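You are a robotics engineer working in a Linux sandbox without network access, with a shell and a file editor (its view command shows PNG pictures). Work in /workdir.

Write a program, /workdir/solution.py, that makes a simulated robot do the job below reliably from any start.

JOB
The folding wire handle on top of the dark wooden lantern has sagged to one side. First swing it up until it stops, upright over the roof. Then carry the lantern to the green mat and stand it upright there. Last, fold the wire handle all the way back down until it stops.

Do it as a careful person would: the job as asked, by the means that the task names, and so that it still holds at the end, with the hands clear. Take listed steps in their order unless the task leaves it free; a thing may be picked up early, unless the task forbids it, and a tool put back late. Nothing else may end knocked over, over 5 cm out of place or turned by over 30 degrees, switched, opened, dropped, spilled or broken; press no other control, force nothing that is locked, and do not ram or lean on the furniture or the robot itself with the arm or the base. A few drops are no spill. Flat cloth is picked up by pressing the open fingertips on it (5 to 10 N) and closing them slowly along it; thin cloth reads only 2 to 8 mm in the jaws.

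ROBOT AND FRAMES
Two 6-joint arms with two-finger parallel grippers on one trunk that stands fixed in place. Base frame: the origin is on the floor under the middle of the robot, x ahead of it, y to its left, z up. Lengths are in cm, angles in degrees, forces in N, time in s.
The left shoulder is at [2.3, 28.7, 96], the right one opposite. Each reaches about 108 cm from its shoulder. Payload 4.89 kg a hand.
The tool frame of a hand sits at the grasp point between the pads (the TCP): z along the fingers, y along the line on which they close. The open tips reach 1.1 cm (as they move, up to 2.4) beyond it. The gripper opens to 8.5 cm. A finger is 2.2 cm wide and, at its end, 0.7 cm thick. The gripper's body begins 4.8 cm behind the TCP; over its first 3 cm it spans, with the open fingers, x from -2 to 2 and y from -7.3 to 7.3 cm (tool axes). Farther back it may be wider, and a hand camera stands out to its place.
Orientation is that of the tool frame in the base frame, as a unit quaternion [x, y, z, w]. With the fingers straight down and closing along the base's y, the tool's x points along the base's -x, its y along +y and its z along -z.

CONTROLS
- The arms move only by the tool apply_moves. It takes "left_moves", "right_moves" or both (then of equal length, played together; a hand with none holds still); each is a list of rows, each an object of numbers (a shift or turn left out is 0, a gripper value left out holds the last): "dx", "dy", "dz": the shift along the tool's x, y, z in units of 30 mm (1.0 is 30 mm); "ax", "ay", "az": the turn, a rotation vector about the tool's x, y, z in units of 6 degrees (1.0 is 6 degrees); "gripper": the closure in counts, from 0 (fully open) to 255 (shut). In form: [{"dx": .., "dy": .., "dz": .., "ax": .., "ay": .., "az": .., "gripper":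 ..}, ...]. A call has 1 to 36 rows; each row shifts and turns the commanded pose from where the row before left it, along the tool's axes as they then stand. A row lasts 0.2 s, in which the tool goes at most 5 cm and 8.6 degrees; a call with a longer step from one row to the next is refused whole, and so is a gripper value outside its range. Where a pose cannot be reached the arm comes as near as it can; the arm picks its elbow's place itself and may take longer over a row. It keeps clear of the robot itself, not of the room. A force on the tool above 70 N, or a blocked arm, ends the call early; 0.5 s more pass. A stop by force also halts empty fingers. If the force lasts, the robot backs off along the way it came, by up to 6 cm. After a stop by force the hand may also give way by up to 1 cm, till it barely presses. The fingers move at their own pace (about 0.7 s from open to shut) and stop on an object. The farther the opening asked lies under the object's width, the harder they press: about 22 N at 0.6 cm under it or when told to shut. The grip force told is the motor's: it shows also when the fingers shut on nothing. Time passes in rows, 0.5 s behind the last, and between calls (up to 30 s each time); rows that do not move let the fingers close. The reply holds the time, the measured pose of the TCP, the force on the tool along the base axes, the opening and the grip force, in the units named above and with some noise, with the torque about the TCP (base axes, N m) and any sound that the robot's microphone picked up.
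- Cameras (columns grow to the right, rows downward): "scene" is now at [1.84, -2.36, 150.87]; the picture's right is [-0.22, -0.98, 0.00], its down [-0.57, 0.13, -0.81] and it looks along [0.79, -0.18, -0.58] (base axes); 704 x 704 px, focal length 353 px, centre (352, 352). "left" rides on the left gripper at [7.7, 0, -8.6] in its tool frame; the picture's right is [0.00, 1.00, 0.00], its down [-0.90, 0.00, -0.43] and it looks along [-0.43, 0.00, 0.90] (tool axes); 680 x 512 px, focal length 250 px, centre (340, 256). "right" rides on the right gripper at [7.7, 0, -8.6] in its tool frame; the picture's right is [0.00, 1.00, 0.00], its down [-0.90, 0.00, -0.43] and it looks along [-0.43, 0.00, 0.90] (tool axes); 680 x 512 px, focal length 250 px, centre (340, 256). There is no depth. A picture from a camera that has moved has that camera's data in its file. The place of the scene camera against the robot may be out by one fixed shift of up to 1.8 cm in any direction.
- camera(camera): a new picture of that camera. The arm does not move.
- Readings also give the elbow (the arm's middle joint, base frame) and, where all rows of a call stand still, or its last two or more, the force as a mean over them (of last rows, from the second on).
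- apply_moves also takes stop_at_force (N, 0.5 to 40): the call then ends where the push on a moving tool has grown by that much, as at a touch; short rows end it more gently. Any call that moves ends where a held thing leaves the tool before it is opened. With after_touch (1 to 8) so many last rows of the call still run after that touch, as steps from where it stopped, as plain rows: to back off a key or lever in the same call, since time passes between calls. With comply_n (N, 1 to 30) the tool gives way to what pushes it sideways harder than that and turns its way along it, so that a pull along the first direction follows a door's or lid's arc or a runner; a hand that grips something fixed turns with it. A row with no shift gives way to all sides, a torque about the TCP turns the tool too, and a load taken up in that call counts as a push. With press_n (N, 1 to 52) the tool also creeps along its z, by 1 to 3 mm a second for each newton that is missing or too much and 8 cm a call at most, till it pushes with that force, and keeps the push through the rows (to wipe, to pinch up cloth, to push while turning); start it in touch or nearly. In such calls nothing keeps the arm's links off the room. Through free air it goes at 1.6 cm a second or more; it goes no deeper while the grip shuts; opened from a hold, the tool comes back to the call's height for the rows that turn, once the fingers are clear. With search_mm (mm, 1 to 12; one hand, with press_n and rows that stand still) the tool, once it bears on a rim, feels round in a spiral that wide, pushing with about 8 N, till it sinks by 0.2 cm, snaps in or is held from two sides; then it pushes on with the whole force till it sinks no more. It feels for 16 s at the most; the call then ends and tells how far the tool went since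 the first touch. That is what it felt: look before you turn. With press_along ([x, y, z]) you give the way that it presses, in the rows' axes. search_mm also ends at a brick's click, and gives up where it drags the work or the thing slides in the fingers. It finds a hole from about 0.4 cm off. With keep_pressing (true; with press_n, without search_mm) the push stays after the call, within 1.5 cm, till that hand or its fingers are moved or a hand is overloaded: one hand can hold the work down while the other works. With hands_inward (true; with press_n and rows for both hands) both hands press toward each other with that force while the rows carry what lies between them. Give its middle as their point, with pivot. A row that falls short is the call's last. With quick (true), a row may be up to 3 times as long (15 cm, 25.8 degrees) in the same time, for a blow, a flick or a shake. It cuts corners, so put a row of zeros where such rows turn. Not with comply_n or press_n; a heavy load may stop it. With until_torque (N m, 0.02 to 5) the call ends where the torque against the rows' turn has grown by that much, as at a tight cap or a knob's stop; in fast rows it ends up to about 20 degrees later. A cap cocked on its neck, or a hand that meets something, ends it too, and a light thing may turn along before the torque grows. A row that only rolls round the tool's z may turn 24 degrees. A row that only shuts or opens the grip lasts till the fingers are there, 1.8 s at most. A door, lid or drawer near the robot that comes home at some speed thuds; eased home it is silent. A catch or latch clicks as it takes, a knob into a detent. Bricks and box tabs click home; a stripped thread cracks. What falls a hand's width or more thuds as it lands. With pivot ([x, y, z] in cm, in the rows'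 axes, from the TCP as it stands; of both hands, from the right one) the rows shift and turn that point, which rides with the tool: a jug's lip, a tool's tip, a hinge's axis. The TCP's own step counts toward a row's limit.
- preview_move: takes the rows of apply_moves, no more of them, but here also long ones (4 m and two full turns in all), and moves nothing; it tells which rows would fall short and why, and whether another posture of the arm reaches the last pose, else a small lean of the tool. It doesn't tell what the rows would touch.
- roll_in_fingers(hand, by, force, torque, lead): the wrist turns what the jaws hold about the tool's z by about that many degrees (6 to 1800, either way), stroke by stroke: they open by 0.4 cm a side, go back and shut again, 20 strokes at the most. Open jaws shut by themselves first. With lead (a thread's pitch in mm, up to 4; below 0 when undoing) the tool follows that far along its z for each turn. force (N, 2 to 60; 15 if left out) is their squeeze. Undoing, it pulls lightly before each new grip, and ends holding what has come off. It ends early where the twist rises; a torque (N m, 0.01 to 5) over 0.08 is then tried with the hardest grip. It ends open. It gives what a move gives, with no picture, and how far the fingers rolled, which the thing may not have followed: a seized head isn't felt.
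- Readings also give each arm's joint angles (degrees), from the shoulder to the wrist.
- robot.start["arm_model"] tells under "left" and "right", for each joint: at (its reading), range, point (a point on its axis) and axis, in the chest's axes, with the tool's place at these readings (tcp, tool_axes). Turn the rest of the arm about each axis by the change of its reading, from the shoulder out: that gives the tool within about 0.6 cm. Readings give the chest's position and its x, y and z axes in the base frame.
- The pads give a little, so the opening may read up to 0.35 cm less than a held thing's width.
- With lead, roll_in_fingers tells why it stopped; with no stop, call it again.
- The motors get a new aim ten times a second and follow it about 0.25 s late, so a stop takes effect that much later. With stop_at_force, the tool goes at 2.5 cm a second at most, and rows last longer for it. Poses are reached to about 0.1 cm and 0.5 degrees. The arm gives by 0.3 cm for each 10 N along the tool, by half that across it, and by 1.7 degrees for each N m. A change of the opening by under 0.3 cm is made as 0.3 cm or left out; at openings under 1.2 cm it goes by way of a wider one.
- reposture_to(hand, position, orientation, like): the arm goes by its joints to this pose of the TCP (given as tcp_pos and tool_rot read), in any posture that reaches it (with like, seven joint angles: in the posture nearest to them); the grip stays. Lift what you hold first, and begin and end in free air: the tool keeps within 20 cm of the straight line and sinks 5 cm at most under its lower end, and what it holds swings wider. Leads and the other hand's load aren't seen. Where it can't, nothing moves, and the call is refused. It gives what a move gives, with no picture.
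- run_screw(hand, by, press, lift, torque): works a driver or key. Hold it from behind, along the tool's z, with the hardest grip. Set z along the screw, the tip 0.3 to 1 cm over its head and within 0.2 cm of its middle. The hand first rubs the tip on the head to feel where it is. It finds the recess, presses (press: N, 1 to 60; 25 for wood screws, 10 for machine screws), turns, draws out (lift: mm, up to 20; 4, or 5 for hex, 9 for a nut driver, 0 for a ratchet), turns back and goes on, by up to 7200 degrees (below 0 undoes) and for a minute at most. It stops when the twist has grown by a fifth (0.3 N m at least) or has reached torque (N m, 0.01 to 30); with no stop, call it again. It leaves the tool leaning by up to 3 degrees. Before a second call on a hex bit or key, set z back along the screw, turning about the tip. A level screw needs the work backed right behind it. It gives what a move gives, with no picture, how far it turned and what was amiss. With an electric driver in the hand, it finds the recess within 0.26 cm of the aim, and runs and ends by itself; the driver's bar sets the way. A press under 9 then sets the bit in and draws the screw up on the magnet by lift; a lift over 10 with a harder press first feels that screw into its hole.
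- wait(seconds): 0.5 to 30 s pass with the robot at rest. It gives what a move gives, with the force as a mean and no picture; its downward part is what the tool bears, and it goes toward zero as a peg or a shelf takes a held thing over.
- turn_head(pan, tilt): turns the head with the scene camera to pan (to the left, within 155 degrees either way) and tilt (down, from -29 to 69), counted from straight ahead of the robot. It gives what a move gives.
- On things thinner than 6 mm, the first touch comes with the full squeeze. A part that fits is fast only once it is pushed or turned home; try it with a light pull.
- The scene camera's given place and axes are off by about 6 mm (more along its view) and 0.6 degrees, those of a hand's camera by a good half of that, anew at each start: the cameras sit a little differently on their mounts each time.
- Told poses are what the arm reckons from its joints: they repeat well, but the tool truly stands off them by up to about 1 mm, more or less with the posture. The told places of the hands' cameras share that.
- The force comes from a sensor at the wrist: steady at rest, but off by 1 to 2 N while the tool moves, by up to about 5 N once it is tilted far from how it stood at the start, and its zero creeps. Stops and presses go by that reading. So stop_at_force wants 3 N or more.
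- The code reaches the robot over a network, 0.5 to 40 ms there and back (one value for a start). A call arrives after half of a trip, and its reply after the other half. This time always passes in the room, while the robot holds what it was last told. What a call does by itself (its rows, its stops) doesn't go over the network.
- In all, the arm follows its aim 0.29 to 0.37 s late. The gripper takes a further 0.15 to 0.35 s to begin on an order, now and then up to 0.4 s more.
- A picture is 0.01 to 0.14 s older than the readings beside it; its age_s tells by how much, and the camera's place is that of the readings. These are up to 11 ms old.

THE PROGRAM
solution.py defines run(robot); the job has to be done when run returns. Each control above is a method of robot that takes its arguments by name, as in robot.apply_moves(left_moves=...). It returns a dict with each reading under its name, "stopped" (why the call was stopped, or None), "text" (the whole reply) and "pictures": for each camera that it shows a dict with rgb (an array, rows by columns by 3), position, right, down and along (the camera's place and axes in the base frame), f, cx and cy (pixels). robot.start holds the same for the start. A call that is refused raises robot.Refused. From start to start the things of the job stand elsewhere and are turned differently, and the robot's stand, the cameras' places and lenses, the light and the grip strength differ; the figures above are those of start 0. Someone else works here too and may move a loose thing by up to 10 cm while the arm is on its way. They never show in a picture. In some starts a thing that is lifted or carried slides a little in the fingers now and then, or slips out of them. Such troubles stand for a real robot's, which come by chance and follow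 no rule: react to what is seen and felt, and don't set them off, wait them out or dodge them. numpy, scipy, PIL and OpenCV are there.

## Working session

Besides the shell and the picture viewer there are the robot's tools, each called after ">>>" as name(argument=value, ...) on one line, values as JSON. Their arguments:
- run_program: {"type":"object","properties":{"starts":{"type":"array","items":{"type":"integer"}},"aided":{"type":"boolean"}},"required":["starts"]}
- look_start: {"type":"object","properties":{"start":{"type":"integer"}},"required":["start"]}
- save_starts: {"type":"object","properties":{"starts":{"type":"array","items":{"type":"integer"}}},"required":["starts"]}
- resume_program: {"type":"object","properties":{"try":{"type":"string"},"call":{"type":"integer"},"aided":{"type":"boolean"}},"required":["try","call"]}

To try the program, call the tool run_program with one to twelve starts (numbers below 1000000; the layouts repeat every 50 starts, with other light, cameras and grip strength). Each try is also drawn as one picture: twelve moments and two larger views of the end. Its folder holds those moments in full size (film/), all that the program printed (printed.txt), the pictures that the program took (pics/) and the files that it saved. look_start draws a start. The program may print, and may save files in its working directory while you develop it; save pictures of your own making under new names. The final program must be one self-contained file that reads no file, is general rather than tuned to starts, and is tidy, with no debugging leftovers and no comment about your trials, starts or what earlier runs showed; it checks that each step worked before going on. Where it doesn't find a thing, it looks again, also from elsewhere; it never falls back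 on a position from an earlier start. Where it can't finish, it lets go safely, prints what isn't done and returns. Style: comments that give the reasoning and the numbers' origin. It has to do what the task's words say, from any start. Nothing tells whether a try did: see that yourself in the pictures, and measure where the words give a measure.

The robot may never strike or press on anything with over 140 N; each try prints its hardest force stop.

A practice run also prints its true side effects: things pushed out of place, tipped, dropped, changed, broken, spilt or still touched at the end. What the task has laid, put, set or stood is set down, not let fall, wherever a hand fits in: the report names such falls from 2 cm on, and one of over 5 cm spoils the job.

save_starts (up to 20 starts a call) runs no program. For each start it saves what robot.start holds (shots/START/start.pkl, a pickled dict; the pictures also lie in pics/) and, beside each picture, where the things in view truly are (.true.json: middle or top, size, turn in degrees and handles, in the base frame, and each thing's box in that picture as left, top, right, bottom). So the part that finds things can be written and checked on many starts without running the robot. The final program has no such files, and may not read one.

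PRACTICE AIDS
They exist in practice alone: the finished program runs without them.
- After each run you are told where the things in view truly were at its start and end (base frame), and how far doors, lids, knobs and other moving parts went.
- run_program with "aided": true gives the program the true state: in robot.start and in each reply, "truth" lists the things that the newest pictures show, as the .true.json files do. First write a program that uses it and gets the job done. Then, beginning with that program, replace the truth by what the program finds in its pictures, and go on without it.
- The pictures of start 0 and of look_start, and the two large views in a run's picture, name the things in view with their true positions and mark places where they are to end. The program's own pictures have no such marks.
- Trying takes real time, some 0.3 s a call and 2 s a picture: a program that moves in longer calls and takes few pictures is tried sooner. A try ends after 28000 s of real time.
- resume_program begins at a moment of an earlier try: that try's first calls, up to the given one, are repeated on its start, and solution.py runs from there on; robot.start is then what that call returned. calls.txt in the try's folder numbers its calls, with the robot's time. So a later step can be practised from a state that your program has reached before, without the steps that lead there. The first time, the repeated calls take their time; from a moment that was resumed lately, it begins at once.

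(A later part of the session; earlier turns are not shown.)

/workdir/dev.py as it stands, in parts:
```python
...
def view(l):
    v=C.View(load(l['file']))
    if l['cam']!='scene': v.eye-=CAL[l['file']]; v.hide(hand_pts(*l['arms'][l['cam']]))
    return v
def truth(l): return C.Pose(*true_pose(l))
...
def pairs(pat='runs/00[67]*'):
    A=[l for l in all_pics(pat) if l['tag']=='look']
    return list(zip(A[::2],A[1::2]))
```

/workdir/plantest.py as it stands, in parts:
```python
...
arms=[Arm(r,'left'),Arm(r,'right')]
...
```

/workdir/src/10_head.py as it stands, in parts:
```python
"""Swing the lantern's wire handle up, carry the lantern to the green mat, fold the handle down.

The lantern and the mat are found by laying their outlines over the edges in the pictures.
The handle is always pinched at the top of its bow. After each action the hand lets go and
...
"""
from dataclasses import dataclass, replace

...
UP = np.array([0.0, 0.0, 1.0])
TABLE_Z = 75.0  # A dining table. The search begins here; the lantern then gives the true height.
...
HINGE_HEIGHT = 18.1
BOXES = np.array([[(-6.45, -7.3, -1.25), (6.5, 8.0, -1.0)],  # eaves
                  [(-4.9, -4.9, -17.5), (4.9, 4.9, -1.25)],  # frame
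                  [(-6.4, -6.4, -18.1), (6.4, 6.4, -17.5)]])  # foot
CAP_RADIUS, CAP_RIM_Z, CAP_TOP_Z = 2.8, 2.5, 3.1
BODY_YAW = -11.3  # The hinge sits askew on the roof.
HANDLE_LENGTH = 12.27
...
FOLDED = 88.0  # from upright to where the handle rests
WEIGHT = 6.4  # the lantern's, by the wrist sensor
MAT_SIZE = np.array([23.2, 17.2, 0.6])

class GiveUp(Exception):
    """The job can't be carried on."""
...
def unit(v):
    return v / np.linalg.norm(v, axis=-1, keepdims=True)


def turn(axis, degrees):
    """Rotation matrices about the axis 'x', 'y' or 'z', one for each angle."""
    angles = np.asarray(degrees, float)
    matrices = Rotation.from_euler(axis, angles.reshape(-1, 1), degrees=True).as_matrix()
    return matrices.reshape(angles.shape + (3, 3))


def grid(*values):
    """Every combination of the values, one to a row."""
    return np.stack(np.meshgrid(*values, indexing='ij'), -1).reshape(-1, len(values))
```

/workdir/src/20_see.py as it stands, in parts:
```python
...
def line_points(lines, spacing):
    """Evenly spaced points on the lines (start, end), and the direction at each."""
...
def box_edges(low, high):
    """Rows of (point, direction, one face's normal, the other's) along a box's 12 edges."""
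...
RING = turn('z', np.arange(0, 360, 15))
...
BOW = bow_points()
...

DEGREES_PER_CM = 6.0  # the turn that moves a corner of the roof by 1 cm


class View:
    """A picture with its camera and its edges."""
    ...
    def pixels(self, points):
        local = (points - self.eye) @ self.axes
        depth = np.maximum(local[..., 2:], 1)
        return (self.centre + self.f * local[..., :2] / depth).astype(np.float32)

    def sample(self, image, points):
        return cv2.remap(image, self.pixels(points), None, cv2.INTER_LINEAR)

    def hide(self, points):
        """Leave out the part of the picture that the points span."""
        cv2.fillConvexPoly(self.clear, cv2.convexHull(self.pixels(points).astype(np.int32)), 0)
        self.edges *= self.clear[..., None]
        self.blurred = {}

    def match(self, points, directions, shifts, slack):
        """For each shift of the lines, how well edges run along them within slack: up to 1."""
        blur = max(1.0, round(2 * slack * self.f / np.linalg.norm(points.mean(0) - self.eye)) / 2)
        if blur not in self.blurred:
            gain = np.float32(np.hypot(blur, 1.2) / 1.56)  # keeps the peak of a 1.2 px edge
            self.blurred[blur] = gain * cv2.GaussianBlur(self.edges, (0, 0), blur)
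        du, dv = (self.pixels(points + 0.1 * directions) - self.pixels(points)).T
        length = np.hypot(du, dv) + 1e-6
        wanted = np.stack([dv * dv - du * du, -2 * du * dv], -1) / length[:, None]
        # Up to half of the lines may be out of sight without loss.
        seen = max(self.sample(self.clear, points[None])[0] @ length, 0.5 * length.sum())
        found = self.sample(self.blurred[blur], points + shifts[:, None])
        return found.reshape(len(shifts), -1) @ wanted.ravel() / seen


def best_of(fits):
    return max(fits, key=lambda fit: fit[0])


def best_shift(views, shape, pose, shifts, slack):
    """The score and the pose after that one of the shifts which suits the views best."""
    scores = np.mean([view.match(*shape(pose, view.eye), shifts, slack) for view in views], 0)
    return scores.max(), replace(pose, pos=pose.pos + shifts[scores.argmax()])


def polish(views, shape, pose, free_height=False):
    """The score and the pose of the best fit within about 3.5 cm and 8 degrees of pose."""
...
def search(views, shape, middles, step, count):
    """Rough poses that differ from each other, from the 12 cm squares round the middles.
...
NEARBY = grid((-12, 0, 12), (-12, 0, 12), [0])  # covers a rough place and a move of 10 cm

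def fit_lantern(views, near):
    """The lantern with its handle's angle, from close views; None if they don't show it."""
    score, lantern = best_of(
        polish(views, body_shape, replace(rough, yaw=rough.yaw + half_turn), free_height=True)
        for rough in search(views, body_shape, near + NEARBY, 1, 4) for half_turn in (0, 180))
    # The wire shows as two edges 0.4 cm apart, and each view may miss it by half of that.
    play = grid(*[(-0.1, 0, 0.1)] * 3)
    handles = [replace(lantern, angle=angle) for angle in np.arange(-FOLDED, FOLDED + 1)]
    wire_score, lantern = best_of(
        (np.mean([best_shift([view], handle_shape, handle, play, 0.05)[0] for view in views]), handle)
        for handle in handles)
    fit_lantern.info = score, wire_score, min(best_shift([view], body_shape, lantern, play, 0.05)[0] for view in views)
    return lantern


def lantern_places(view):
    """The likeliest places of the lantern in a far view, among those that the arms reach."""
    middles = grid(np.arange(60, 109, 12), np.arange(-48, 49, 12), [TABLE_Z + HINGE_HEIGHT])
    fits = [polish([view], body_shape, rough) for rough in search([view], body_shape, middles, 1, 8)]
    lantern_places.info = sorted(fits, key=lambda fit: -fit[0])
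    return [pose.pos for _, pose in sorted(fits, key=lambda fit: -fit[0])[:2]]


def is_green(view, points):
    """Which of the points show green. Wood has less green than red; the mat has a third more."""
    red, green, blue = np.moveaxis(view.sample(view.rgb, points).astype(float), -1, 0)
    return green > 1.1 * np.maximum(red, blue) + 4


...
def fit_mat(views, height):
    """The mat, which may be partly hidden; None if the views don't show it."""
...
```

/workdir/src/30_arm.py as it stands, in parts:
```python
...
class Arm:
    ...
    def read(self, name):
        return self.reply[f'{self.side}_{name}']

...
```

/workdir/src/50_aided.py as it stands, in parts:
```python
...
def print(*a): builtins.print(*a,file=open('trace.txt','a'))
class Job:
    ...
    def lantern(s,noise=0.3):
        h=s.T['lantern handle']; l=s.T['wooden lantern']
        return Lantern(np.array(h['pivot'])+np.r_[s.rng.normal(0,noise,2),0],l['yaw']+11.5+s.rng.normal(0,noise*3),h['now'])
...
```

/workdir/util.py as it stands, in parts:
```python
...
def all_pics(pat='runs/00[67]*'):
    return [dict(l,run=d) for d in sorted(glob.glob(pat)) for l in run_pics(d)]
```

```bash
cd /workdir && export OMP_NUM_THREADS=1 OPENBLAS_NUM_THREADS=1 && sed -i 's/MAT_SIZE = np.array(\[23.2, 17.2, 0.6\])/MAT_SIZE = np.array([29.0, 21.5, 0.6])/' src/10_head.py && cat src/10_head.py src/20_see.py > core.py && cat > t12.py <<'E'
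from dev import *
M=[]
def one(vs,b):
    T=truth(b); m=b['truth']['table mat']; t=time.time(); mat=C.fit_mat(vs,75.6); top=m.get('top',m.get('centre'))
    if mat is None: print(b['file'],'no mat',top,T.pos); return
    row=[*(mat.pos-top)[:2],(mat.yaw-m['yaw']+90)%180-90,*C.fit_mat.info,time.time()-t,np.linalg.norm((T.pos-top)[:2])]; M.append(row)
    if np.linalg.norm(row[:2])>1 or row[5]<.5 or row[4]<.5: print(b['file'],'mat',np.array(row))
P=lambda R:print(np.percentile(R,[0,5,50,95,100],axis=0))
for a,b in pairs(): one([view(a),view(b)],b)
print('mat dx dy yaw score best in out t');P(M); M=[]
for l in all_pics():
    if l['tag']=='over' and l['cam']!='scene' and l['arms'][l['cam']][2]<1: one([view(l)],l)
P(M)
E
cat > t13.py <<'E'
from dev import *
S=[]
for l in all_pics():
    if l['cam']=='scene' or l['tag'] not in('look','hover') or 'lantern handle' not in l['fresh'] or l['truth']['wooden lantern']['tilt']>0: continue
    S.append(l)
S=S[::2]
B0=C.BOXES.copy(); ds=(-.3,-.15,0,.15,.3)
def setm(i,d):
    B=B0.copy(); cz,cr,cy=2.5,2.8,0
    if i==0: B[0,:,2]+=d; B[1,1,2]+=d
    if i==1: B[0,0,0]+=d
    if i==2: B[0,1,0]+=d
    if i==3: B[0,0,1]+=d
    if i==4: B[0,1,1]+=d
    if i==5: B[1,0,:2]-=d; B[1,1,:2]+=d
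    if i==6: B[2,0,:2]-=d; B[2,1,:2]+=d
    if i==7: cz+=d
    if i==8: cr+=d
    if i==9: cy+=d
    return B,np.concatenate([C.box_edges(*b) for b in B]),np.array([0,cy,cz])+cr*C.RING[...,0]
models=[[setm(i,d) for d in ds] for i in range(10)]
R=np.zeros((10,5))
for l in S:
    v=view(l); T=truth(l)
    for i in range(10):
        for j in range(5):
            C.BOXES,C.BOX_EDGES,C.RIM_POINTS=models[i][j]; R[i,j]+=C.best_shift([v],C.body_shape,T,np.zeros((1,3)),.2)[0]
print(100*(R-R[:,2:3])/len(S))
E
python3 t12.py > o1.txt & python3 t13.py; wait; cat o1.txt
```

```text
[[-5.79 -2.89  0.    2.6   4.26]
 [-2.09 -0.4   0.   -1.08 -3.18]
 [-1.75 -0.15  0.   -1.2  -3.11]
 [-3.67 -1.9   0.    0.93  0.2 ]
 [-2.02 -0.42  0.   -0.61 -1.86]
 [ 0.44  0.49  0.   -0.72 -0.98]
 [ 0.45  1.1   0.   -2.4  -5.35]
 [-2.71 -1.51  0.    1.56  2.11]
 [-1.97  0.02  0.   -1.68 -3.56]
 [-1.73 -0.58  0.   -0.17 -1.19]]
runs/007_start8/pics/076_right mat [-2.59 -0.16  0.    0.48  0.66  0.48  0.11  0.71  0.91]
mat dx dy yaw score best in out t
[[-2.59 -0.5  -0.9   0.48  0.66  0.48  0.    0.38  0.22]
 [-0.44 -0.36 -0.6   0.51  0.69  0.77  0.    0.39  0.31]
 [-0.02  0.15  0.    0.71  0.87  0.97  0.    0.68 22.05]
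 [ 0.32  0.35  0.75  0.92  1.01  1.    0.    0.74 54.23]
 [ 0.59  0.45  1.2   0.97  1.03  1.    0.11  0.76 62.43]]
runs/006_start0/pics/046_right mat [ 7.54  0.47 87.6   0.61  0.61  0.    0.41  0.21  0.58]
runs/006_start12/pics/067_right mat [  6.71   1.63 -62.4    0.59   0.6    0.     0.26   0.21   0.81]
runs/006_start14/pics/041_left mat [ 0.03 -0.5   0.6   0.59  0.61  0.36  0.    0.21  0.99]
runs/006_start3/pics/044_right no mat [74.2, -34.8, 75.3] [ 75.3 -34.4  95.4]
runs/007_start1/pics/043_left mat [  8.64  -1.47 -85.4    0.73   0.73   0.     0.34   0.21   1.49]
runs/007_start10/pics/076_left mat [ 0.36  8.47 -3.6   0.48  0.49  0.23  0.    0.2   1.22]
runs/007_start15/pics/046_right mat [ 7.32 -2.98 10.2   0.85  0.85  0.    0.38  0.2   1.25]
runs/007_start17/pics/043_left no mat [80.2, -11.6, 75.3] [ 80.1 -11.5  95.4]
runs/007_start18/pics/047_left mat [  3.61   3.6  -90.     0.54   0.54   0.45   0.05   0.2    1.24]
runs/007_start2/pics/049_right mat [-0.14  1.23  0.1   0.71  0.71  0.67  0.    0.2  12.25]
runs/007_start2/pics/092_right mat [3.09 4.14 2.3  0.48 0.49 0.   0.37 0.2  0.1 ]
runs/007_start4/pics/044_left mat [-0.69  0.07 -0.3   0.59  0.58  0.24  0.    0.21  0.89]
runs/007_start5/pics/044_left mat [ 0.17  0.06 -0.5   0.61  0.62  0.43  0.    0.2   1.53]
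runs/007_start6/pics/047_right mat [ 9.8  -0.82 52.2   0.68  0.69  0.    0.32  0.21  0.92]
runs/007_start7/pics/043_left mat [-0.29 -0.28  0.3   0.41  0.42  0.23  0.    0.21  0.3 ]
runs/007_start8/pics/043_left no mat [83.0, -15.0, 75.3] [ 82.8 -14.9  95.8]
runs/007_start9/pics/050_right mat [-0.05  0.3   0.    0.65  0.65  0.3   0.    0.21  1.21]
[[ -0.69  -2.98 -90.     0.41   0.42   0.     0.     0.2    0.1 ]
 [ -0.41  -1.92 -86.78   0.46   0.47   0.     0.     0.2    0.24]
 [  0.36   0.07   0.     0.61   0.61   0.23   0.     0.21   1.21]
 [  8.99   5.44  62.82   0.87   0.88   0.74   0.39   0.21  19.62]
 [  9.8    8.47  87.6    0.93   0.93   0.92   0.41   0.21  36.8 ]]
```

```bash
cd /workdir && export OMP_NUM_THREADS=1 OPENBLAS_NUM_THREADS=1 && python3 - <<'E'
s=open('src/10_head.py').read()
s=s.replace("[(-6.45, -7.3, -1.25), (6.5, 8.0, -1.0)]","[(-6.45, -7.15, -0.95), (6.45, 7.95, -0.7)]").replace("[(-4.9, -4.9, -17.5), (4.9, 4.9, -1.25)]","[(-4.75, -4.75, -17.5), (4.75, 4.75, -0.95)]").replace("[(-6.4, -6.4, -18.1), (6.4, 6.4, -17.5)]","[(-6.25, -6.25, -18.1), (6.25, 6.25, -17.5)]").replace("= 2.8, 2.5, 3.1","= 2.7, 2.8, 3.1")
s=s.replace("from dataclasses","from copy import copy\nfrom dataclasses")
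open('src/10_head.py','w').write(s)
s=open('src/20_see.py').read()
a=s.index('    def hide'); b=s.index('    def match')
s=s[:a]+'''    def only(self, mask):
        """This view with no edges outside the mask."""
        view = copy(self)
        view.edges, view.blurred = self.edges * mask[..., None], {}
        return view

    def hidden_by(self, points):
        """This view without the part that a thing with these corners hides."""
        hull = cv2.convexHull(self.pixels(points).astype(np.int32))
        clear = cv2.fillConvexPoly(self.clear.copy(), hull, 0)
        view = self.only(clear)
        view.clear = clear
        return view

'''+s[b:]
a=s.index('def is_green')
s=s[:a]+'''def green_mask(view):
    """Wood has less green than red and the mat a third more, which leaves room for a colour cast."""
    red, green, blue = cv2.split(cv2.blur(view.rgb, (3, 3)))
    return (green > 1.1 * np.maximum(red, blue) + 4).astype(np.uint8)


def mat_places(view, height=TABLE_Z + MAT_SIZE[2]):
    """The middles of the green patches on the table that cover a tenth of the mat or more."""
    xs, ys = np.arange(50, 115), np.arange(-65, 66)
    table = grid(xs, ys, [height]).reshape(len(xs), len(ys), 3)
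    count, labels = cv2.connectedComponents(view.sample(green_mask(view), table))
    patches = [table[labels == label] for label in range(1, count)]
    return [patch.mean(0) for patch in patches if len(patch) > MAT_SIZE[0] * MAT_SIZE[1] / 10]


def fit_mat(views, height, lantern):
    """The mat, of which the lantern may hide a part; None if the views don't show it."""
    corners = np.vstack([grid(*(box + [[-0.5], [0.5]]).T) for box in BOXES])
    corners = corners @ turn('z', lantern.yaw + BODY_YAW).T + lantern.pos
    views = [view.hidden_by(corners).only(cv2.dilate(green_mask(view), np.ones((9, 9))))
             for view in views if mat_places(view, height)]
    if not views:
        return None
    middles = [place + shift for view in views for place in mat_places(view, height)
               for shift in grid((-6, 6), (-6, 6), [0])]
    score, mat = best_of(polish(views, mat_shape, rough)
                         for rough in search(views, mat_shape, middles, 0.75, 3))
    fit_mat.info = score, 1, 1, 0
    return mat
'''
open('src/20_see.py','w').write(s)
E
cat src/10_head.py src/20_see.py > core.py; sed -i 's/cz,cr,cy=2.5,2.8,0/cz,cr,cy=C.CAP_RIM_Z,C.CAP_RADIUS,0/' t13.py; sed -i 's/C.fit_mat(vs,75.6)/C.fit_mat(vs,75.6,T)/' t12.py
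python3 t12.py > o1.txt & python3 t13.py; wait; cat o1.txt
```

```text
Traceback (most recent call last):
  File "/workdir/t12.py", line 9, in <module>
    for a,b in pairs(): one([view(a),view(b)],b)
                             ~~~~^^^
  File "/workdir/dev.py", line 24, in view
    if l['cam']!='scene': v.eye-=CAL[l['file']]; v.hide(hand_pts(*l['arms'][l['cam']]))
                                                 ^^^^^^
AttributeError: 'View' object has no attribute 'hide'
Traceback (most recent call last):
  File "/workdir/t13.py", line 24, in <module>
    v=view(l); T=truth(l)
  File "/workdir/dev.py", line 24, in view
    if l['cam']!='scene': v.eye-=CAL[l['file']]; v.hide(hand_pts(*l['arms'][l['cam']]))
                                                 ^^^^^^
AttributeError: 'View' object has no attribute 'hide'
```

```bash
cd /workdir && export OMP_NUM_THREADS=1 OPENBLAS_NUM_THREADS=1 && sed -i 's/v.hide(hand_pts/v=v.hidden_by(hand_pts/' dev.py; python3 t12.py > o1.txt & python3 t13.py; wait; cat o1.txt
```

```text
[[-4.79 -1.88  0.    0.22 -1.47]
 [-3.34 -0.72  0.   -1.66 -4.43]
 [-2.65 -0.43  0.   -1.5  -4.27]
 [-4.27 -1.33  0.   -1.36 -3.9 ]
 [-3.6  -1.56  0.   -0.75 -3.04]
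 [-0.01  0.04  0.   -0.46 -1.39]
 [-2.53 -0.77  0.   -1.19 -4.01]
 [-1.22 -0.16  0.   -0.8  -2.32]
 [-6.35 -2.86  0.    0.21 -2.33]
 [-2.37 -0.71  0.   -0.64 -2.38]]
runs/007_start9/pics/060_right mat [1.06 0.31 0.3  0.77 1.   1.   0.   0.76 1.66]
runs/007_start9/pics/080_right mat [1.07 0.29 0.3  0.77 1.   1.   0.   0.77 2.06]
mat dx dy yaw score best in out t
[[-0.47 -0.55 -0.9   0.57  1.    1.    0.    0.19  0.22]
 [-0.43 -0.34 -0.6   0.66  1.    1.    0.    0.2   0.31]
 [ 0.01  0.16  0.    0.88  1.    1.    0.    0.74 22.05]
 [ 0.61  0.41  0.85  0.99  1.    1.    0.    0.77 54.23]
 [ 1.07  0.47  1.2   1.03  1.    1.    0.    0.77 62.43]]
runs/006_start3/pics/044_right no mat [74.2, -34.8, 75.3] [ 75.3 -34.4  95.4]
runs/007_start17/pics/043_left no mat [80.2, -11.6, 75.3] [ 80.1 -11.5  95.4]
runs/007_start4/pics/044_left mat [ 1.24  0.02 -0.3   0.53  1.    1.    0.    0.23  0.89]
runs/007_start5/pics/044_left mat [ 4.4   3.27 89.8   0.68  1.    1.    0.    0.22  1.53]
runs/007_start6/pics/047_right mat [ 1.19 -0.06 -0.6   0.45  1.    1.    0.    0.23  0.92]
runs/007_start8/pics/043_left no mat [83.0, -15.0, 75.3] [ 82.8 -14.9  95.8]
[[-0.32 -0.84 -0.6   0.35  1.    1.    0.    0.22  0.1 ]
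 [-0.18 -0.72 -0.39  0.42  1.    1.    0.    0.22  0.24]
 [ 0.12  0.02  0.    0.78  1.    1.    0.    0.23  1.21]
 [ 2.19  1.19 27.57  0.97  1.    1.    0.    0.23 19.62]
 [ 4.4   3.27 89.8   1.04  1.    1.    0.    0.23 36.8 ]]
```

```bash
cd /workdir && export OMP_NUM_THREADS=1 OPENBLAS_NUM_THREADS=1 && python3 - <<'E'
s=open('src/10_head.py').read()
s=s.replace("(-6.45, -7.15, -0.95), (6.45, 7.95, -0.7)","(-6.45, -7.15, -0.9), (6.45, 7.95, -0.65)").replace("(4.75, 4.75, -0.95)","(4.75, 4.75, -0.9)").replace("= 2.7, 2.8, 3.1","= 2.8, 2.8, 3.1")
open('src/10_head.py','w').write(s)
s=open('src/20_see.py').read()
s=s.replace("DEGREES_PER_CM = 6.0  # the turn that moves a corner of the roof by 1 cm\n","DEGREES_PER_CM = 6.0  # the turn that moves a corner of the roof by 1 cm\nFOUND = 0.38  # A shape scores 0.5 to 1 on its own thing, and up to 0.3 on clutter.\n")
a=s.index('def fit_lantern'); b=s.index('def green_mask')
s=s[:a]+'''def fit_lantern(views, near):
    """The lantern with its handle's angle; None unless all the close views agree on it."""
    _, lantern = best_of(
        polish(views, body_shape, replace(rough, yaw=rough.yaw + half_turn), free_height=True)
        for rough in search(views, body_shape, near + NEARBY, 1, 3) for half_turn in (0, 180))

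    def scores(shape, pose):
        # A camera's turn on its mount (0.35 degrees) leaves each view 0.1 cm off the mean.
        play = grid(*[(-0.1, 0, 0.1)] * 3)
        return [best_shift([view], shape, pose, play, 0.05)[0] for view in views]

    handles = [replace(lantern, angle=angle) for angle in np.arange(-FOLDED, FOLDED + 1)]
    score, lantern = best_of((np.mean(scores(handle_shape, pose)), pose) for pose in handles)
    fit_lantern.info = score, *scores(body_shape, lantern)  # DEV
    return lantern if min(score, *scores(body_shape, lantern)) > FOUND else None


def lantern_places(view):
    """The lantern's two likeliest places in a far view, of all that the arms reach."""
    middles = grid(np.arange(60, 109, 12), np.arange(-48, 49, 12), [TABLE_Z + HINGE_HEIGHT])
    fits = [polish([view], body_shape, rough) for rough in search([view], body_shape, middles, 1, 8)]
    lantern_places.info = sorted(fits, key=lambda fit: -fit[0])  # DEV
    return [pose.pos for _, pose in sorted(fits, key=lambda fit: -fit[0])[:2]]


'''+s[b:]
s=s.replace("    fit_mat.info = score, 1, 1, 0\n    return mat\n","    fit_mat.info = score, 1, 1, 0  # DEV\n    return mat if score > FOUND else None\n")
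open('src/20_see.py','w').write(s)
E
cat > src/30_arm.py <<'E'


# ---------------------------------------------------------------------------------- the arms

OPEN, AJAR, SHUT = 0, 165, 255  # Ajar is 3 cm, so a finger fits between the eaves and the bow.
HAND_CAMERA = np.array([7.7, 0, -8.6])

# A hand camera sits up to 1 cm off its told place. The open fingers, whose place is known, show
# by how much. This is one finger's silhouette from that camera, in the tool frame.
FINGER = np.array([(1.0, 5.05, -2.4), (1.0, 5.0, 1.1), (1.0, 4.25, 1.1), (-1.1, 4.25, 1.15),
                   (-1.1, 4.3, -2.4)])
FINGER_POINTS, FINGER_DIRECTIONS = line_points(
    [line for finger in (FINGER, FINGER * (1, -1, 1)) for line in zip(finger, finger[1:])], 0.2)
MOUNT_ERRORS = grid(np.arange(-12, 13), np.arange(-12, 13), np.arange(-20, 21)) / 10


class Arm:
    """One arm: its geometry (from the robot's arm model), readings, camera and moves."""

    def __init__(self, robot, side):
        self.robot, self.side, self.reply = robot, side, robot.start
        model = robot.start['arm_model'][side]
        points, axes, tcp = (np.array(model[key]) for key in ('point', 'axis', 'tcp'))
        # The first joint turns the upright plane in which the next three bend the arm. The wrist
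        # stands a step to the side of that plane, at the end of a short link across the hand.
        across = axes[1]
        wrist = points[5] + axes[5] * ((tcp - points[5]) @ axes[5])
        self.shoulder = points[0] + robot.start['chest position']
        self.length = np.linalg.norm(np.cross(points[[3, 4]] - points[[1, 3]], across), axis=1).sum()
        self.side_step = (wrist - points[0]) @ across
        self.wrist_link = abs((wrist - points[4]) @ axes[5])
        self.hand_link = np.linalg.norm(tcp - wrist)
        self.empty_force = np.zeros(3)
        self.mount_scores = -0.01 * (MOUNT_ERRORS ** 2).sum(1)  # Small errors win a tie.
        self.view_of(robot.start)

    def read(self, name):
        return self.reply[f'{self.side}_{name}']

    @property
    def pos(self):
        return np.array(self.read('tcp_pos'))

    @property
    def rot(self):
        return Rotation.from_quat(self.read('tool_rot')).as_matrix()

    def holds_wire(self):
        """The curved wire reads 0.3 to 0.7 cm in the jaws, and nothing reads 0."""
        return 0.12 < self.read('grip_width') < 1.0

    def feel(self):
        """The force of what the hand holds. The sensor is steady only at rest."""
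        self.follow([], self.rot, rest=3)
        return np.array(self.read('mean force')) - self.empty_force

    def view_of(self, reply):
        """The hand camera's view in a reply: from its true place, and without the hand in it."""
        view, rot, half = View(reply['pictures'][self.side]), self.rot, self.read('grip_width') / 2
        if half > 4.2:
            self.mount_scores += view.match(self.pos + FINGER_POINTS @ rot.T,
                                            FINGER_DIRECTIONS @ rot.T, MOUNT_ERRORS @ rot.T, 0.07)
        view.eye -= rot @ MOUNT_ERRORS[self.mount_scores.argmax()]
        side = np.array([(1.5, half + 1.1, 2.6), (2.2, half + 4, -3), (2.2, 8, -6), (-2, 8, -8)])
        return view.hidden_by(self.pos + np.vstack([side, side * (1, -1, 1)]) @ rot.T)

    def look(self):
        return self.view_of(self.robot.camera(camera=self.side))

    def wrist(self, pos, along):
        """The forearm's end (from the shoulder), the link's direction and the plane's normal."""
        centre = pos - self.hand_link * along - self.shoulder
        radius = np.hypot(centre[..., 0], centre[..., 1])
        heading = np.arctan2(centre[..., 1], centre[..., 0]) - np.arcsin(self.side_step / radius)
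        across = np.stack([-np.sin(heading), np.cos(heading), 0 * heading], -1)
        link = unit(np.cross(along, across))
        return centre - self.wrist_link * link - self.side_step * across, link, across

    def roll(self, pos, rot):
        """The last joint's angle at these tool poses."""
        link = self.wrist(pos, rot[..., 2])[1]
        return np.degrees(np.arctan2((rot[..., 1] * link).sum(-1), -(rot[..., 0] * link).sum(-1)))

    def orientation(self, pos, along, roll):
        """The tool's axes with the fingers along a direction and the last joint at roll."""
        x = -self.wrist(pos, along)[1]
        return np.stack([x, np.cross(along, x), along], -1) @ turn('z', roll)

    def spare_reach(self, pos, rot):
        """How much farther the arm could stretch at these tool poses; -inf at awkward ones.

        Awkward is within 30 degrees of the wrist's dead point, near the end of the last joint's
        range (170 degrees), or with the elbow folded tight.
        """
        end, _, across = self.wrist(pos, rot[..., 2])
        stretch = np.linalg.norm(end, axis=-1)
        easy = (abs((rot[..., 2] * across).sum(-1)) < 0.87) & (abs(self.roll(pos, rot)) < 165)
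        return np.where(easy & (stretch > 30), self.length - stretch, -np.inf)

    def follow(self, positions, rotations, grip=None, rest=1, **options):
        """Go through the tool poses, a row each, and rest some rows. Tells if the tool got there."""
        rows, pos, rot = [], self.pos, self.rot
        for to_pos, to_rot in zip(positions, np.broadcast_to(rotations, (len(positions), 3, 3))):
            shift = rot.T @ (to_pos - pos) / 3  # Rows count in 3 cm and 6 degrees.
            spin = Rotation.from_matrix(rot.T @ to_rot).as_rotvec(degrees=True) / 6
            rows.append(dict(zip(('dx', 'dy', 'dz', 'ax', 'ay', 'az'), map(float, (*shift, *spin)))))
            pos, rot = to_pos, to_rot
        rows += [{'dx': 0.0} for _ in range(rest)]
        if grip is not None:
            rows[0]['gripper'] = grip
        for first in range(0, len(rows), 36):
            moves = {f'{self.side}_moves': rows[first:first + 36]}
            self.reply = self.robot.apply_moves(**moves, **options)
            if self.reply['stopped']:
                return False
        return np.linalg.norm(self.pos - pos) < 0.8

    def shift_to(self, pos, step, **options):
        """Go straight to pos without turning, by no more than step in a row."""
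        count = int(np.linalg.norm(pos - self.pos) / step) + 1
        return self.follow(np.linspace(self.pos, pos, count + 1)[1:], self.rot, **options)

    def travel(self, pos, rot, grip=None):
        """Go straight to a pose through free air, rolling the way that the last joint allows."""
        positions = np.linspace(self.pos, pos, 1001)
        along = unit(np.linspace(self.rot[:, 2], rot[:, 2], 1001))
        rolls = np.linspace(self.roll(self.pos, self.rot), self.roll(pos, rot), 1001)
        rotations = self.orientation(positions, along, rolls)
        spins = Rotation.from_matrix(rotations[:-1].transpose(0, 2, 1) @ rotations[1:]).magnitude()
        # 3.5 cm and 7 degrees a row keep under the limits of 5 cm and 8.6 degrees.
        count = int(max(np.linalg.norm(pos - self.pos) / 3.5, 1000 * np.degrees(spins.max()) / 7)) + 1
        chosen = np.linspace(0, 1000, count + 1).round().astype(int)[1:]
        return self.follow(positions[chosen], rotations[chosen], grip)

    def set_grip(self, grip):
        self.follow([], self.rot, grip, rest=5)  # The fingers begin up to 0.75 s late.

    def park(self):
        """Wait before the shoulder, out of the other arm's way, with the camera on the table."""
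        pos = self.shoulder + (46, 0, 28)
        if np.linalg.norm(self.pos - pos) > 1:
            self.travel(pos, self.orientation(pos, turn('y', -30) @ -UP, 0), OPEN)
E
cat > src/40_plan.py <<'E'


# ---------------------------------------------------------------------------------- planning

# Spheres (x, y, z, radius) in the tool frame that cover the fingers ajar, the hand and its camera.
HAND = np.array(
    [(x, side * y, z, radius) for side in (-1, 1) for x in (-0.7, 0.7) for y, z, radius in
     ((1.85, 1.9, 0.55), (2.4, -1, 0.9), (4, -2.7, 0.9), (5, -4.9, 0.9), (5.9, -7, 0.9), (4, -8, 1.3))]
    + [(0, 0, -7.5, 3.2), (0, 0, -11, 4.2), (0, 0, -14, 4.2), (0, 0, -18, 4.5), (0, 0, -24, 6),
       (7.7, 0, -9.5, 2.8), (5, 0, -11, 2)])
BACK_OFF = 7.0  # The hand comes and goes straight along its fingers for this far.

# How far the TCP goes past the wire. The shut pads run from 1.3 cm behind it to 2.4 beyond:
# a swing takes the wire in their middle, a carry deeper, to leave it room to slide.
SWING_DEPTH, CARRY_DEPTH = -0.5, 0.3

# The grips to choose from. The fingers lean about the hinge's direction and skew across it,
# which the far places need, and the camera is on either side.
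LEANS = np.arange(-60, 61, 5.0)
GRIPS = np.meshgrid(LEANS, np.arange(-60, 61, 5.0), (0.0, 180.0), indexing='ij')

LIFT = 1.9  # over the mat: clear of it when hanging askew, yet only a short way to fall
STRIDE = 4.0  # between looks at the load; a foot that caught would tilt it 8 degrees at most


def grip_pose(lantern, angle, lean, skew, flip, depth):
    """The tool's poses with the top of the bow between the pads, for the handle at angle."""
    down = np.array([[0.0, 1, 0], [1, 0, 0], [0, 0, -1]])
    rot = lantern.axes @ turn('y', lean) @ turn('x', skew) @ down @ turn('z', flip)
    top = lantern.pos + HANDLE_LENGTH * (lantern.axes @ turn('y', angle))[..., 2]
    return top + depth * rot[..., 2], rot


def clearance(lantern, angle, pos, rot):
    """The hand's least distance from the roof, the cap, the handle's legs and the table's things."""
    centres = pos[..., None, :] + HAND[:, :3] @ np.swapaxes(rot, -1, -2)
    centres = (centres - lantern.pos) @ lantern.axes
    x, y, z = np.moveaxis(centres @ turn('z', BODY_YAW), -1, 0)
    beyond = np.stack([abs(x), abs(y), z], -1) - BOXES[0, 1] - 0.25
    roof = np.linalg.norm(np.maximum(beyond, 0), axis=-1)
    cap = np.hypot(np.maximum(np.hypot(x, y) - CAP_RADIUS, 0), np.maximum(z - CAP_TOP_Z, 0))
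    wire = BOW[abs(BOW[:, 1]) > 2.5] @ turn('y', angle).T
    legs = np.linalg.norm(centres[..., None, :] - wire, axis=-1).min(-1)
    legs[..., HAND[:, 2] > -2] = np.inf  # The pads belong there.
    tableware = z + HINGE_HEIGHT - 13  # Jars and glasses are up to 13 cm tall.
    return (np.min([roof, cap, legs, tableware], 0) - HAND[:, 3]).min(-1)


def grip_costs(arm, lantern, angle, depth, with_approach):
    """How poor each of the GRIPS is; infinite with under 0.7 cm of reach or of room to spare.

    The best is upright, in the middle of the last joint's range, and has 5 cm of reach and
    2.5 cm of room left. Each term is 1 at what is just about tolerable.
    """
    pos, rot = grip_pose(lantern, angle, *GRIPS, depth)
    stations = [pos - back * rot[..., 2] for back in ((0, 2.5, BACK_OFF) if with_approach else (0,))]
    reach = np.min([arm.spare_reach(station, rot) for station in stations], 0)
    room = np.min([clearance(lantern, angle, station, rot) for station in stations], 0)
    costs = ((GRIPS[0] / 50) ** 2 + (GRIPS[1] / 40) ** 2 + (arm.roll(pos, rot) / 150) ** 2
             + np.clip((5 - reach) / 2.5, 0, 9) ** 2 + np.maximum(2.5 - room, 0) ** 2)
    return np.where((reach > 0.7) & (room > 0.7), costs, np.inf)


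def plan_swing(arms, lantern, goal):
    """The arm and the tool's poses that guide the handle to the angle goal.

    The round wire turns between the pads, so the lean at either end is free to choose.
    """
    angles, index = np.linspace(lantern.angle, goal, 5), np.arange(len(LEANS))
    ways = np.linspace(index[:, None], index[None, :], len(angles)).round().astype(int)
    turn_in_pads = goal - lantern.angle - (LEANS[None, :] - LEANS[:, None])
    costs = np.mean([[grip_costs(arm, lantern, angle, SWING_DEPTH, angle in (angles[0], goal))[way]
                      for angle, way in zip(angles, ways)] for arm in arms], 1)
    costs += (turn_in_pads[..., None, None] / 120) ** 2
    if np.isinf(costs.min()):
        raise GiveUp('neither hand reaches the handle')
    arm, first, last, j, k = np.unravel_index(costs.argmin(), costs.shape)
    plan_swing.info = (arms[arm].side, LEANS[first], LEANS[last], GRIPS[1][0, j, k], GRIPS[2][0, j, k], costs.min())  # DEV
    count = int(abs(goal - lantern.angle) / 4) + 3
    return arms[arm], *grip_pose(lantern, np.linspace(lantern.angle, goal, count),
                                 np.linspace(LEANS[first], LEANS[last], count),
                                 GRIPS[1][0, j, k], GRIPS[2][0, j, k], SWING_DEPTH)


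def strides(corners):
    """Points along the corners' path, no more than a stride apart, without its start."""
    return [point for start, end in zip(corners, corners[1:]) for point in
            np.linspace(start, end, int(np.ceil(np.linalg.norm(end - start) / STRIDE)) + 1)[1:]]


def plan_carry(arms, lantern, mat):
    """The arm, its grip's pose, and the hinge's way through the air to the mat.

    Where neither arm reaches all of it, the way ends in front of the robot's middle, which both
    reach. It draws in towards the robot first, since the table is laid farther back.
    """
    above_mat = mat.pos + (HINGE_HEIGHT + LIFT) * UP
    lifted = np.r_[lantern.pos[:2], above_mat[2]]
    for end in (above_mat, above_mat * (1, 0, 1)):
        inward = max(lifted[0] - end[0], 0)
        bend = lifted + (-inward, np.clip(end[1] - lifted[1], -inward, inward), 0)
        costs = np.max([[grip_costs(arm, replace(lantern, pos=pos), 0, CARRY_DEPTH, True)
                         for pos in (lantern.pos, lifted, bend, end)] for arm in arms], 1)
        if np.isfinite(costs.min()):
            arm, *grip = np.unravel_index(costs.argmin(), costs.shape)
            lean, skew, flip = (values[tuple(grip)] for values in GRIPS)
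            plan_carry.info = (arms[arm].side, lean, skew, flip, costs.min(), end)  # DEV
            pos, rot = grip_pose(lantern, lantern.angle, lean, skew, flip, CARRY_DEPTH)
            return arms[arm], pos, rot, [lifted] + strides([lifted, bend, end])
    raise GiveUp('neither hand can carry the lantern from where it stands')


def plan_view(arm, target, bearing, slope, distance):
    """A tool pose whose camera looks down on target by slope, from bearing off the arm's line.

    Where the arm doesn't reach it, the view is made flatter, straighter and farther; or None.
    """
    out = target - arm.shoulder
    heading = np.degrees(np.arctan2(out[1], out[0]))
    for side, dip, far in np.linspace((bearing, slope, distance), (0, 40, distance + 15), 11):
        # The camera looks 25 degrees off the fingers; this puts the target 15 more from them.
        rot = turn('z', heading + side) @ turn('y', 100 + dip)
        sight = turn('z', heading + side) @ turn('y', dip)[:, 0]
        pos = target - far * sight - rot @ HAND_CAMERA
        if arm.spare_reach(pos, rot) > 1.5:
            return pos, rot
    return None
E
cat > src/50_job.py <<'E'


# ----------------------------------------------------------------------------------- the job

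# Pairs of close views (bearing, slope, distance). Two sides give depth and never both see the
# bow edge on; all keep the hand some 10 cm above an upright handle.
VIEW_PAIRS = (((25, 45, 36), (-25, 60, 33)), ((-40, 42, 40), (10, 70, 36)))
ANGLE_SLACK = 4.0  # twice what the views may be out on the handle's angle
PLACE_SLACK = 3.0  # off the mat's middle; the foot has 4.5 cm to its nearer edges
MAX_SLIDE = 1.3  # half of the pad that lies below the wire in a carry
ATTEMPTS = 6


class Job:
    """The job's steps, and what was last seen of the lantern and the mat."""

    def __init__(self, robot):
        self.robot = robot
        self.arms = [Arm(robot, 'left'), Arm(robot, 'right')]
        self.lantern = self.mat = self.mat_height = self.sagged_towards = None

    def other(self, arm):
        return self.arms[1 - self.arms.index(arm)]

    def places(self, last, places_in):
        """Where to look for a thing: where it last was, then where the turning head sees it."""
        if last is not None:
            yield last.pos
        for pan in (0, 25, -25):
            for arm in self.arms:
                arm.park()
            self.robot.turn_head(pan=pan, tilt=38)  # at table height 85 cm ahead
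            yield from places_in(View(self.robot.camera(camera='scene')['pictures']['scene']))

    def find(self, name, places, fit):
        """Look closely at one place after another. Gives the thing's pose and the views."""
        for near in places:
            target = np.r_[near[:2], max(near[2], TABLE_Z + HINGE_HEIGHT)]
            arm = self.arms[np.argmin([np.linalg.norm(arm.shoulder - target) for arm in self.arms])]
            self.other(arm).park()
            for pair in VIEW_PAIRS:
                poses = [plan_view(arm, target, *view) for view in pair]
                views = [arm.look() for pose in poses if pose and arm.travel(*pose, OPEN)]
                found = fit(views, near) if len(views) == len(pair) else None
                if found is not None:
                    return found, views
        raise GiveUp(f'the {name} is not to be seen')

    def observe(self):
        """Find the lantern and the mat anew: either may have been moved."""
        self.lantern, views = self.find('standing lantern',
                                        self.places(self.lantern, lantern_places), fit_lantern)
        if self.mat is None:
            self.mat_height = self.lantern.pos[2] - HINGE_HEIGHT + MAT_SIZE[2]
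            self.sagged_towards = np.copysign(1, self.lantern.angle) * self.lantern.axes[:, 0]

        def fit(views, _near=None):
            return fit_mat(views, self.mat_height, self.lantern)

        self.mat = fit(views) or self.find('green mat', self.places(self.mat, mat_places), fit)[0]

    def on_mat(self):
        return np.linalg.norm((self.lantern.pos - self.mat.pos)[:2]) < PLACE_SLACK

    def overhead(self, arm, pos, rot):
        """A place over pos, drawn in till the arm reaches it, from which the hand may travel."""
        pos = np.r_[pos[:2], max(pos[2], self.lantern.pos[2] + HANDLE_LENGTH + BACK_OFF)]
        places = pos + np.arange(25)[:, None] * unit((arm.shoulder - pos) * (1, 1, 0))
        return places[np.argmax([arm.spare_reach(place, rot) > 1 for place in places])]

    def take_handle(self, arm, pos, rot):
        """Pinch the wire at this tool pose, if the lantern is still there. Tells if it holds."""
        self.other(arm).park()
        before = pos - BACK_OFF * rot[:, 2]
        if not (arm.travel(self.overhead(arm, before, rot), rot, AJAR) and arm.travel(before, rot)):
            return False
        seen = track_lantern(arm.look(), self.lantern)
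        # The fingers have 1.3 cm of room on either side of the wire.
        if (seen is None or np.linalg.norm(seen.pos - self.lantern.pos) > 1
                or abs(seen.yaw - self.lantern.yaw) > ANGLE_SLACK):
            arm.travel(self.overhead(arm, before, rot), rot)
            return False
        if arm.shift_to(pos, 1, stop_at_force=5):
            arm.empty_force += arm.feel()  # The sensor's zero depends on how the hand is turned.
            arm.set_grip(SHUT)
        if not arm.holds_wire():
            self.let_go(arm)
        return arm.holds_wire()

    def let_go(self, arm):
        arm.set_grip(AJAR)
        arm.shift_to(arm.pos - BACK_OFF * arm.rot[:, 2], 1)
        arm.travel(self.overhead(arm, arm.pos, arm.rot), arm.rot)

    def swing(self, goal):
        """Guide the handle round its hinge to the angle goal, and let it go."""
        arm, positions, rotations = plan_swing(self.arms, self.lantern, goal)
        if not self.take_handle(arm, positions[0], rotations[0]):
            return
        outward, give = unit(positions - self.lantern.pos), 0.0
        for part in np.array_split(np.arange(1, len(positions)), len(positions) // 6 + 1):
            # The hinge takes next to no force; twice the lantern's weight means that it jams.
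            moved = arm.follow(positions[part] + give * outward[part], rotations[part],
                               stop_at_force=2 * WEIGHT)
            if not (moved and arm.holds_wire()):
                break
            # A radius that is slightly out drags or tips the lantern. So the arc gives way to
            # the force along the handle, by the arm's own 0.04 cm per N, and keeps 2 N downward.
            along = outward[part[-1]]
            give += np.clip(0.04 * (arm.feel() - 2 * UP) @ along, -0.4, 0.4)
        self.let_go(arm)

    def set_down(self, arm):
        """Lower the lantern until it stands by itself, and let it go."""
        lowest = arm.pos[2] - 3 * LIFT
        # The arm's spring passes the whole weight over within one step of 0.2 cm.
        while -arm.feel()[2] > WEIGHT / 3 and arm.holds_wire() and arm.pos[2] > lowest:
            if not arm.shift_to(arm.pos - 0.2 * UP, 0.25, rest=0):
                break
        self.let_go(arm)

    def bear(self, arm, way, lantern, length):
        """Take the hanging lantern's hinge through the points of way, looking at it after each.

        Neither the opening nor the weight tells of a wire that slides down the pads, so the
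        camera does: length is how far the hinge was from the TCP at first. A small slide is made
        up for. Gives the lantern's pose at the end, or None if it has to be taken anew.
        """
        for point in way:
            # Lifting takes up its weight; any other push means that it has met something.
            limit = 2 * WEIGHT if point[2] - lantern.pos[2] > MAX_SLIDE else 4
            hang = lantern.pos - arm.pos
            moved = (arm.spare_reach(point - hang, arm.rot) > 0
                     and arm.shift_to(point - hang, 0.5, stop_at_force=limit))
            self.lantern = replace(lantern, pos=arm.pos + hang)
            lantern = track_lantern(arm.look(), self.lantern) if moved and arm.holds_wire() else None
            if lantern is None or np.linalg.norm(lantern.pos - arm.pos) - length > MAX_SLIDE * -arm.rot[2, 2]:
                return None
        return lantern

    def carry(self):
        """Carry the lantern by its handle towards the mat, as far as the grip is good."""
        arm, pos, rot, way = plan_carry(self.arms, self.lantern, self.mat)
        if not self.take_handle(arm, pos, rot):
            return
        lantern = track_lantern(arm.look(), self.lantern)
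        if lantern is not None:
            length = np.linalg.norm(lantern.pos - arm.pos)
            lantern = self.bear(arm, way, lantern, length)
        if lantern is not None and self.on_mat():
            # The roof hides the mat from this hand, so the other one sees if it is still there.
            mat = fit_mat([self.other(arm).look()], self.mat_height, lantern)
            if mat is not None and np.linalg.norm(mat.pos - self.mat.pos) > PLACE_SLACK / 2:
                self.bear(arm, strides([way[-1], way[-1] + mat.pos - self.mat.pos]), lantern, length)
        self.set_down(arm)

    def repeat(self, action, is_done, trouble):
        """Act and look again until the views show that it has worked."""
        for _ in range(ATTEMPTS):
            if is_done():
                return
            action()
            self.observe()
        if not is_done():
            raise GiveUp(trouble)

    def raise_handle(self):
        # Only the hinge's friction stops the handle at the top, so the hand ends the swing there.
        self.repeat(lambda: self.swing(0), lambda: abs(self.lantern.angle) <= ANGLE_SLACK,
                    'the handle does not stay upright')

    def move_to_mat(self):
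        def action():
            self.raise_handle()  # A slip may have let it sag again.
            self.carry()

        self.repeat(action, self.on_mat, 'the lantern did not get to the mat')

    def fold_handle(self):
        def side():
            return np.copysign(1, self.sagged_towards @ self.lantern.axes[:, 0])

        def action():
            self.move_to_mat()  # It may have been pushed off again.
            # The handle sinks the last degree by itself; pressed on its stop it would tip the lantern.
            self.swing(side() * (FOLDED - 1))

        self.repeat(action,
                    lambda: self.on_mat() and side() * self.lantern.angle >= FOLDED - ANGLE_SLACK,
                    'the handle does not go all the way down')

    def clear_hands(self):
        for arm in self.arms:
            if arm.holds_wire():
                self.set_down(arm)
            arm.park()


def run(robot):
    job = Job(robot)
    steps = [(job.observe, 'find the lantern and the mat'),
             (job.raise_handle, 'swing the handle up'),
             (job.move_to_mat, 'stand the lantern on the mat'),
             (job.fold_handle, 'fold the handle down')]
    try:
        while steps:
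            steps[0][0]()
            del steps[0]
    except (GiveUp, robot.Refused) as trouble:
        print(f'Stopped: {trouble}. Not done: {"; ".join(name for _, name in steps)}.')
    try:
        job.clear_hands()
    except robot.Refused as trouble:
        print(f'The hands could not be drawn back: {trouble}.')
E
python3 - <<'E'
s=open('/workdir/src/20_see.py').read()
s=s.replace('def lantern_places','''def track_lantern(view, expected):
    """The lantern's pose near the expected one, in a view from just above it; or None."""
    score, lantern = polish([view], body_shape, expected, free_height=True)
    track_lantern.info = score, lantern  # DEV
    return lantern if score > FOUND else None


def lantern_places''')
open('/workdir/src/20_see.py','w').write(s)
E
cat > src/90_dev.py <<'E'


# ==== DEV tracing
import json
np.set_printoptions(precision=2,suppress=True,legacy='1.25')
def T(*a): print(*a,file=open('trace.txt','a'))
_S=dict(truth={},t=0,log=[],job=None,tag='')
def _tr():
    t=_S['truth']; h=t.get('lantern handle'); l=t.get('wooden lantern',{}); m=t.get('table mat',{}); c=t.get('candle stub',{})
    return '' if not h else f"| {h['pivot']} yaw {l.get('yaw',0)+11.3:.0f} a {h['now']} tilt {l.get('tilt')} mat {m.get('top',m.get('centre'))} candle {c.get('tilt')}"
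def _p(p): return None if p is None else f"{p.pos} yaw {(p.yaw+180)%360-180:.1f} a {p.angle}"
class _Robot:
    def __init__(s,r): s.r=r; s.start=r.start; s.Refused=r.Refused
    def __getattr__(s,n):
        def f(**k):
            r=getattr(s.r,n)(**k); fresh={t['name']:t for t in r.get('truth',[])}; _S['truth'].update(fresh); _S['t']=r.get('time',_S['t'])
            if r.get('stopped'): T('   STOP',r['stopped'][:100],_tr())
            for line in r['text'].split('\n'):
                if 'sound' in line or 'heard' in line or 'short' in line: T('   TEXT',line[:160])
            if n=='camera':
                _S['log'].append(dict(cam=k['camera'],tag=_S['tag'],truth={a:b for a,b in _S['truth'].items() if a in('lantern handle','wooden lantern','table mat')},fresh=list(fresh),arms={a.side:(a.pos.tolist(),a.rot.tolist(),a.read('grip_width')) for a in _S['job'].arms})); json.dump(_S['log'],open('log.json','w'))
            return r
        return f
def _wrap(owner,name,after=None,tag=None):
    f=owner[name] if isinstance(owner,dict) else getattr(owner,name)
    def g(*a,**k):
        if tag: _S['tag']=tag
        if a and isinstance(a[0],Job): _S['job']=a[0]
        g.info=None; r=f(*a,**k)
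        if after: T(f"{_S['t']:.0f}",name,after(r,g.info,*a),_tr())
        return r
    owner.__setitem__(name,g) if isinstance(owner,dict) else setattr(owner,name,g)
_G=globals()
_wrap(_G,'fit_lantern',lambda r,i,*a:(_p(r),np.array(i)))
_wrap(_G,'track_lantern',lambda r,i,*a:(_p(i[1]),round(float(i[0]),2),r is not None))
_wrap(_G,'fit_mat',lambda r,i,*a:(_p(r),i and round(float(i[0]),2)))
_wrap(_G,'lantern_places',lambda r,i,*a:[(round(float(s),2),p.pos[:2]) for s,p in i[:4]])
_wrap(_G,'plan_swing',lambda r,i,*a:i); _wrap(_G,'plan_carry',lambda r,i,*a:i)
_wrap(Arm,'feel',lambda r,i,a:(r,a.read('grip_width')))
_wrap(Job,'observe',tag='look'); _wrap(Job,'take_handle',lambda r,i,j,a,*_:(r,a.read('grip_width')),'hover')
_wrap(Job,'bear',lambda r,i,j,a,*_:(r is not None,a.read('grip_width')),'over'); _wrap(Job,'let_go',lambda *a:'')
_run=run
def run(robot): _run(_Robot(robot)); T('END',_S['t'])
E
cat > build.sh <<'E'
#!/bin/bash
cd /workdir
cat src/10_head.py src/20_see.py src/30_arm.py src/40_plan.py src/50_job.py > core.py
if [ "$1" = final ]; then grep -v '# DEV$' core.py > solution.py; else cat core.py src/90_dev.py > solution.py; fi
python3 -c "import solution"; wc -l solution.py
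E
chmod +x build.sh; rm -f src/50_aided.py; ./build.sh; cat plantest.py
```

```text
825 solution.py
from solution import *
import pickle,time
class R: pass
r=R(); r.start=pickle.load(open('shots/0/start.pkl','rb'))
arms=[Arm(r,'left'),Arm(r,'right')]
for a in arms: print(a.base,a.length,a.side_step,a.wrist_link,a.hand_link,a.roll(a.pos,a.rot),a.spare_reach(a.pos,a.rot),abs(a.orientation(a.pos,a.rot[:,2],a.roll(a.pos,a.rot))-a.rot).max())
print(arms[0].spare_reach(np.array([73.88, 1.78, 116.02]),arms[0].rot), 81.7*(1-np.cos(np.radians(15.9/2))))
for s in range(20):
    T={t['name']:t for t in json.load(open(f'shots/{s}/pics/000_scene.true.json'))['things']}
    L=Lantern(np.array(T['lantern handle']['pivot']),T['wooden lantern']['yaw']+11.5,88.); m=np.array(T['table mat']['top'])+18.1*UP
    t=time.time()
    f=lambda i:' '.join(str(x) for x in i)
    a=plan_swing(arms,L,0) and f(plan_swing.info)
    b=plan_carry(arms,replace(L,angle=0),[L.hinge,L.hinge+2.5*UP,m+2*UP]) and f(plan_carry.info)
    c=plan_swing(arms,replace(L,hinge=m,angle=0),87) and f(plan_swing.info)
    print(s,a,'|',b,'|',c,round(time.time()-t,1),[viewpoint(arms[0],L.hinge,*v)[0] for v in ((25,45,36),(-25,60,33))])
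```

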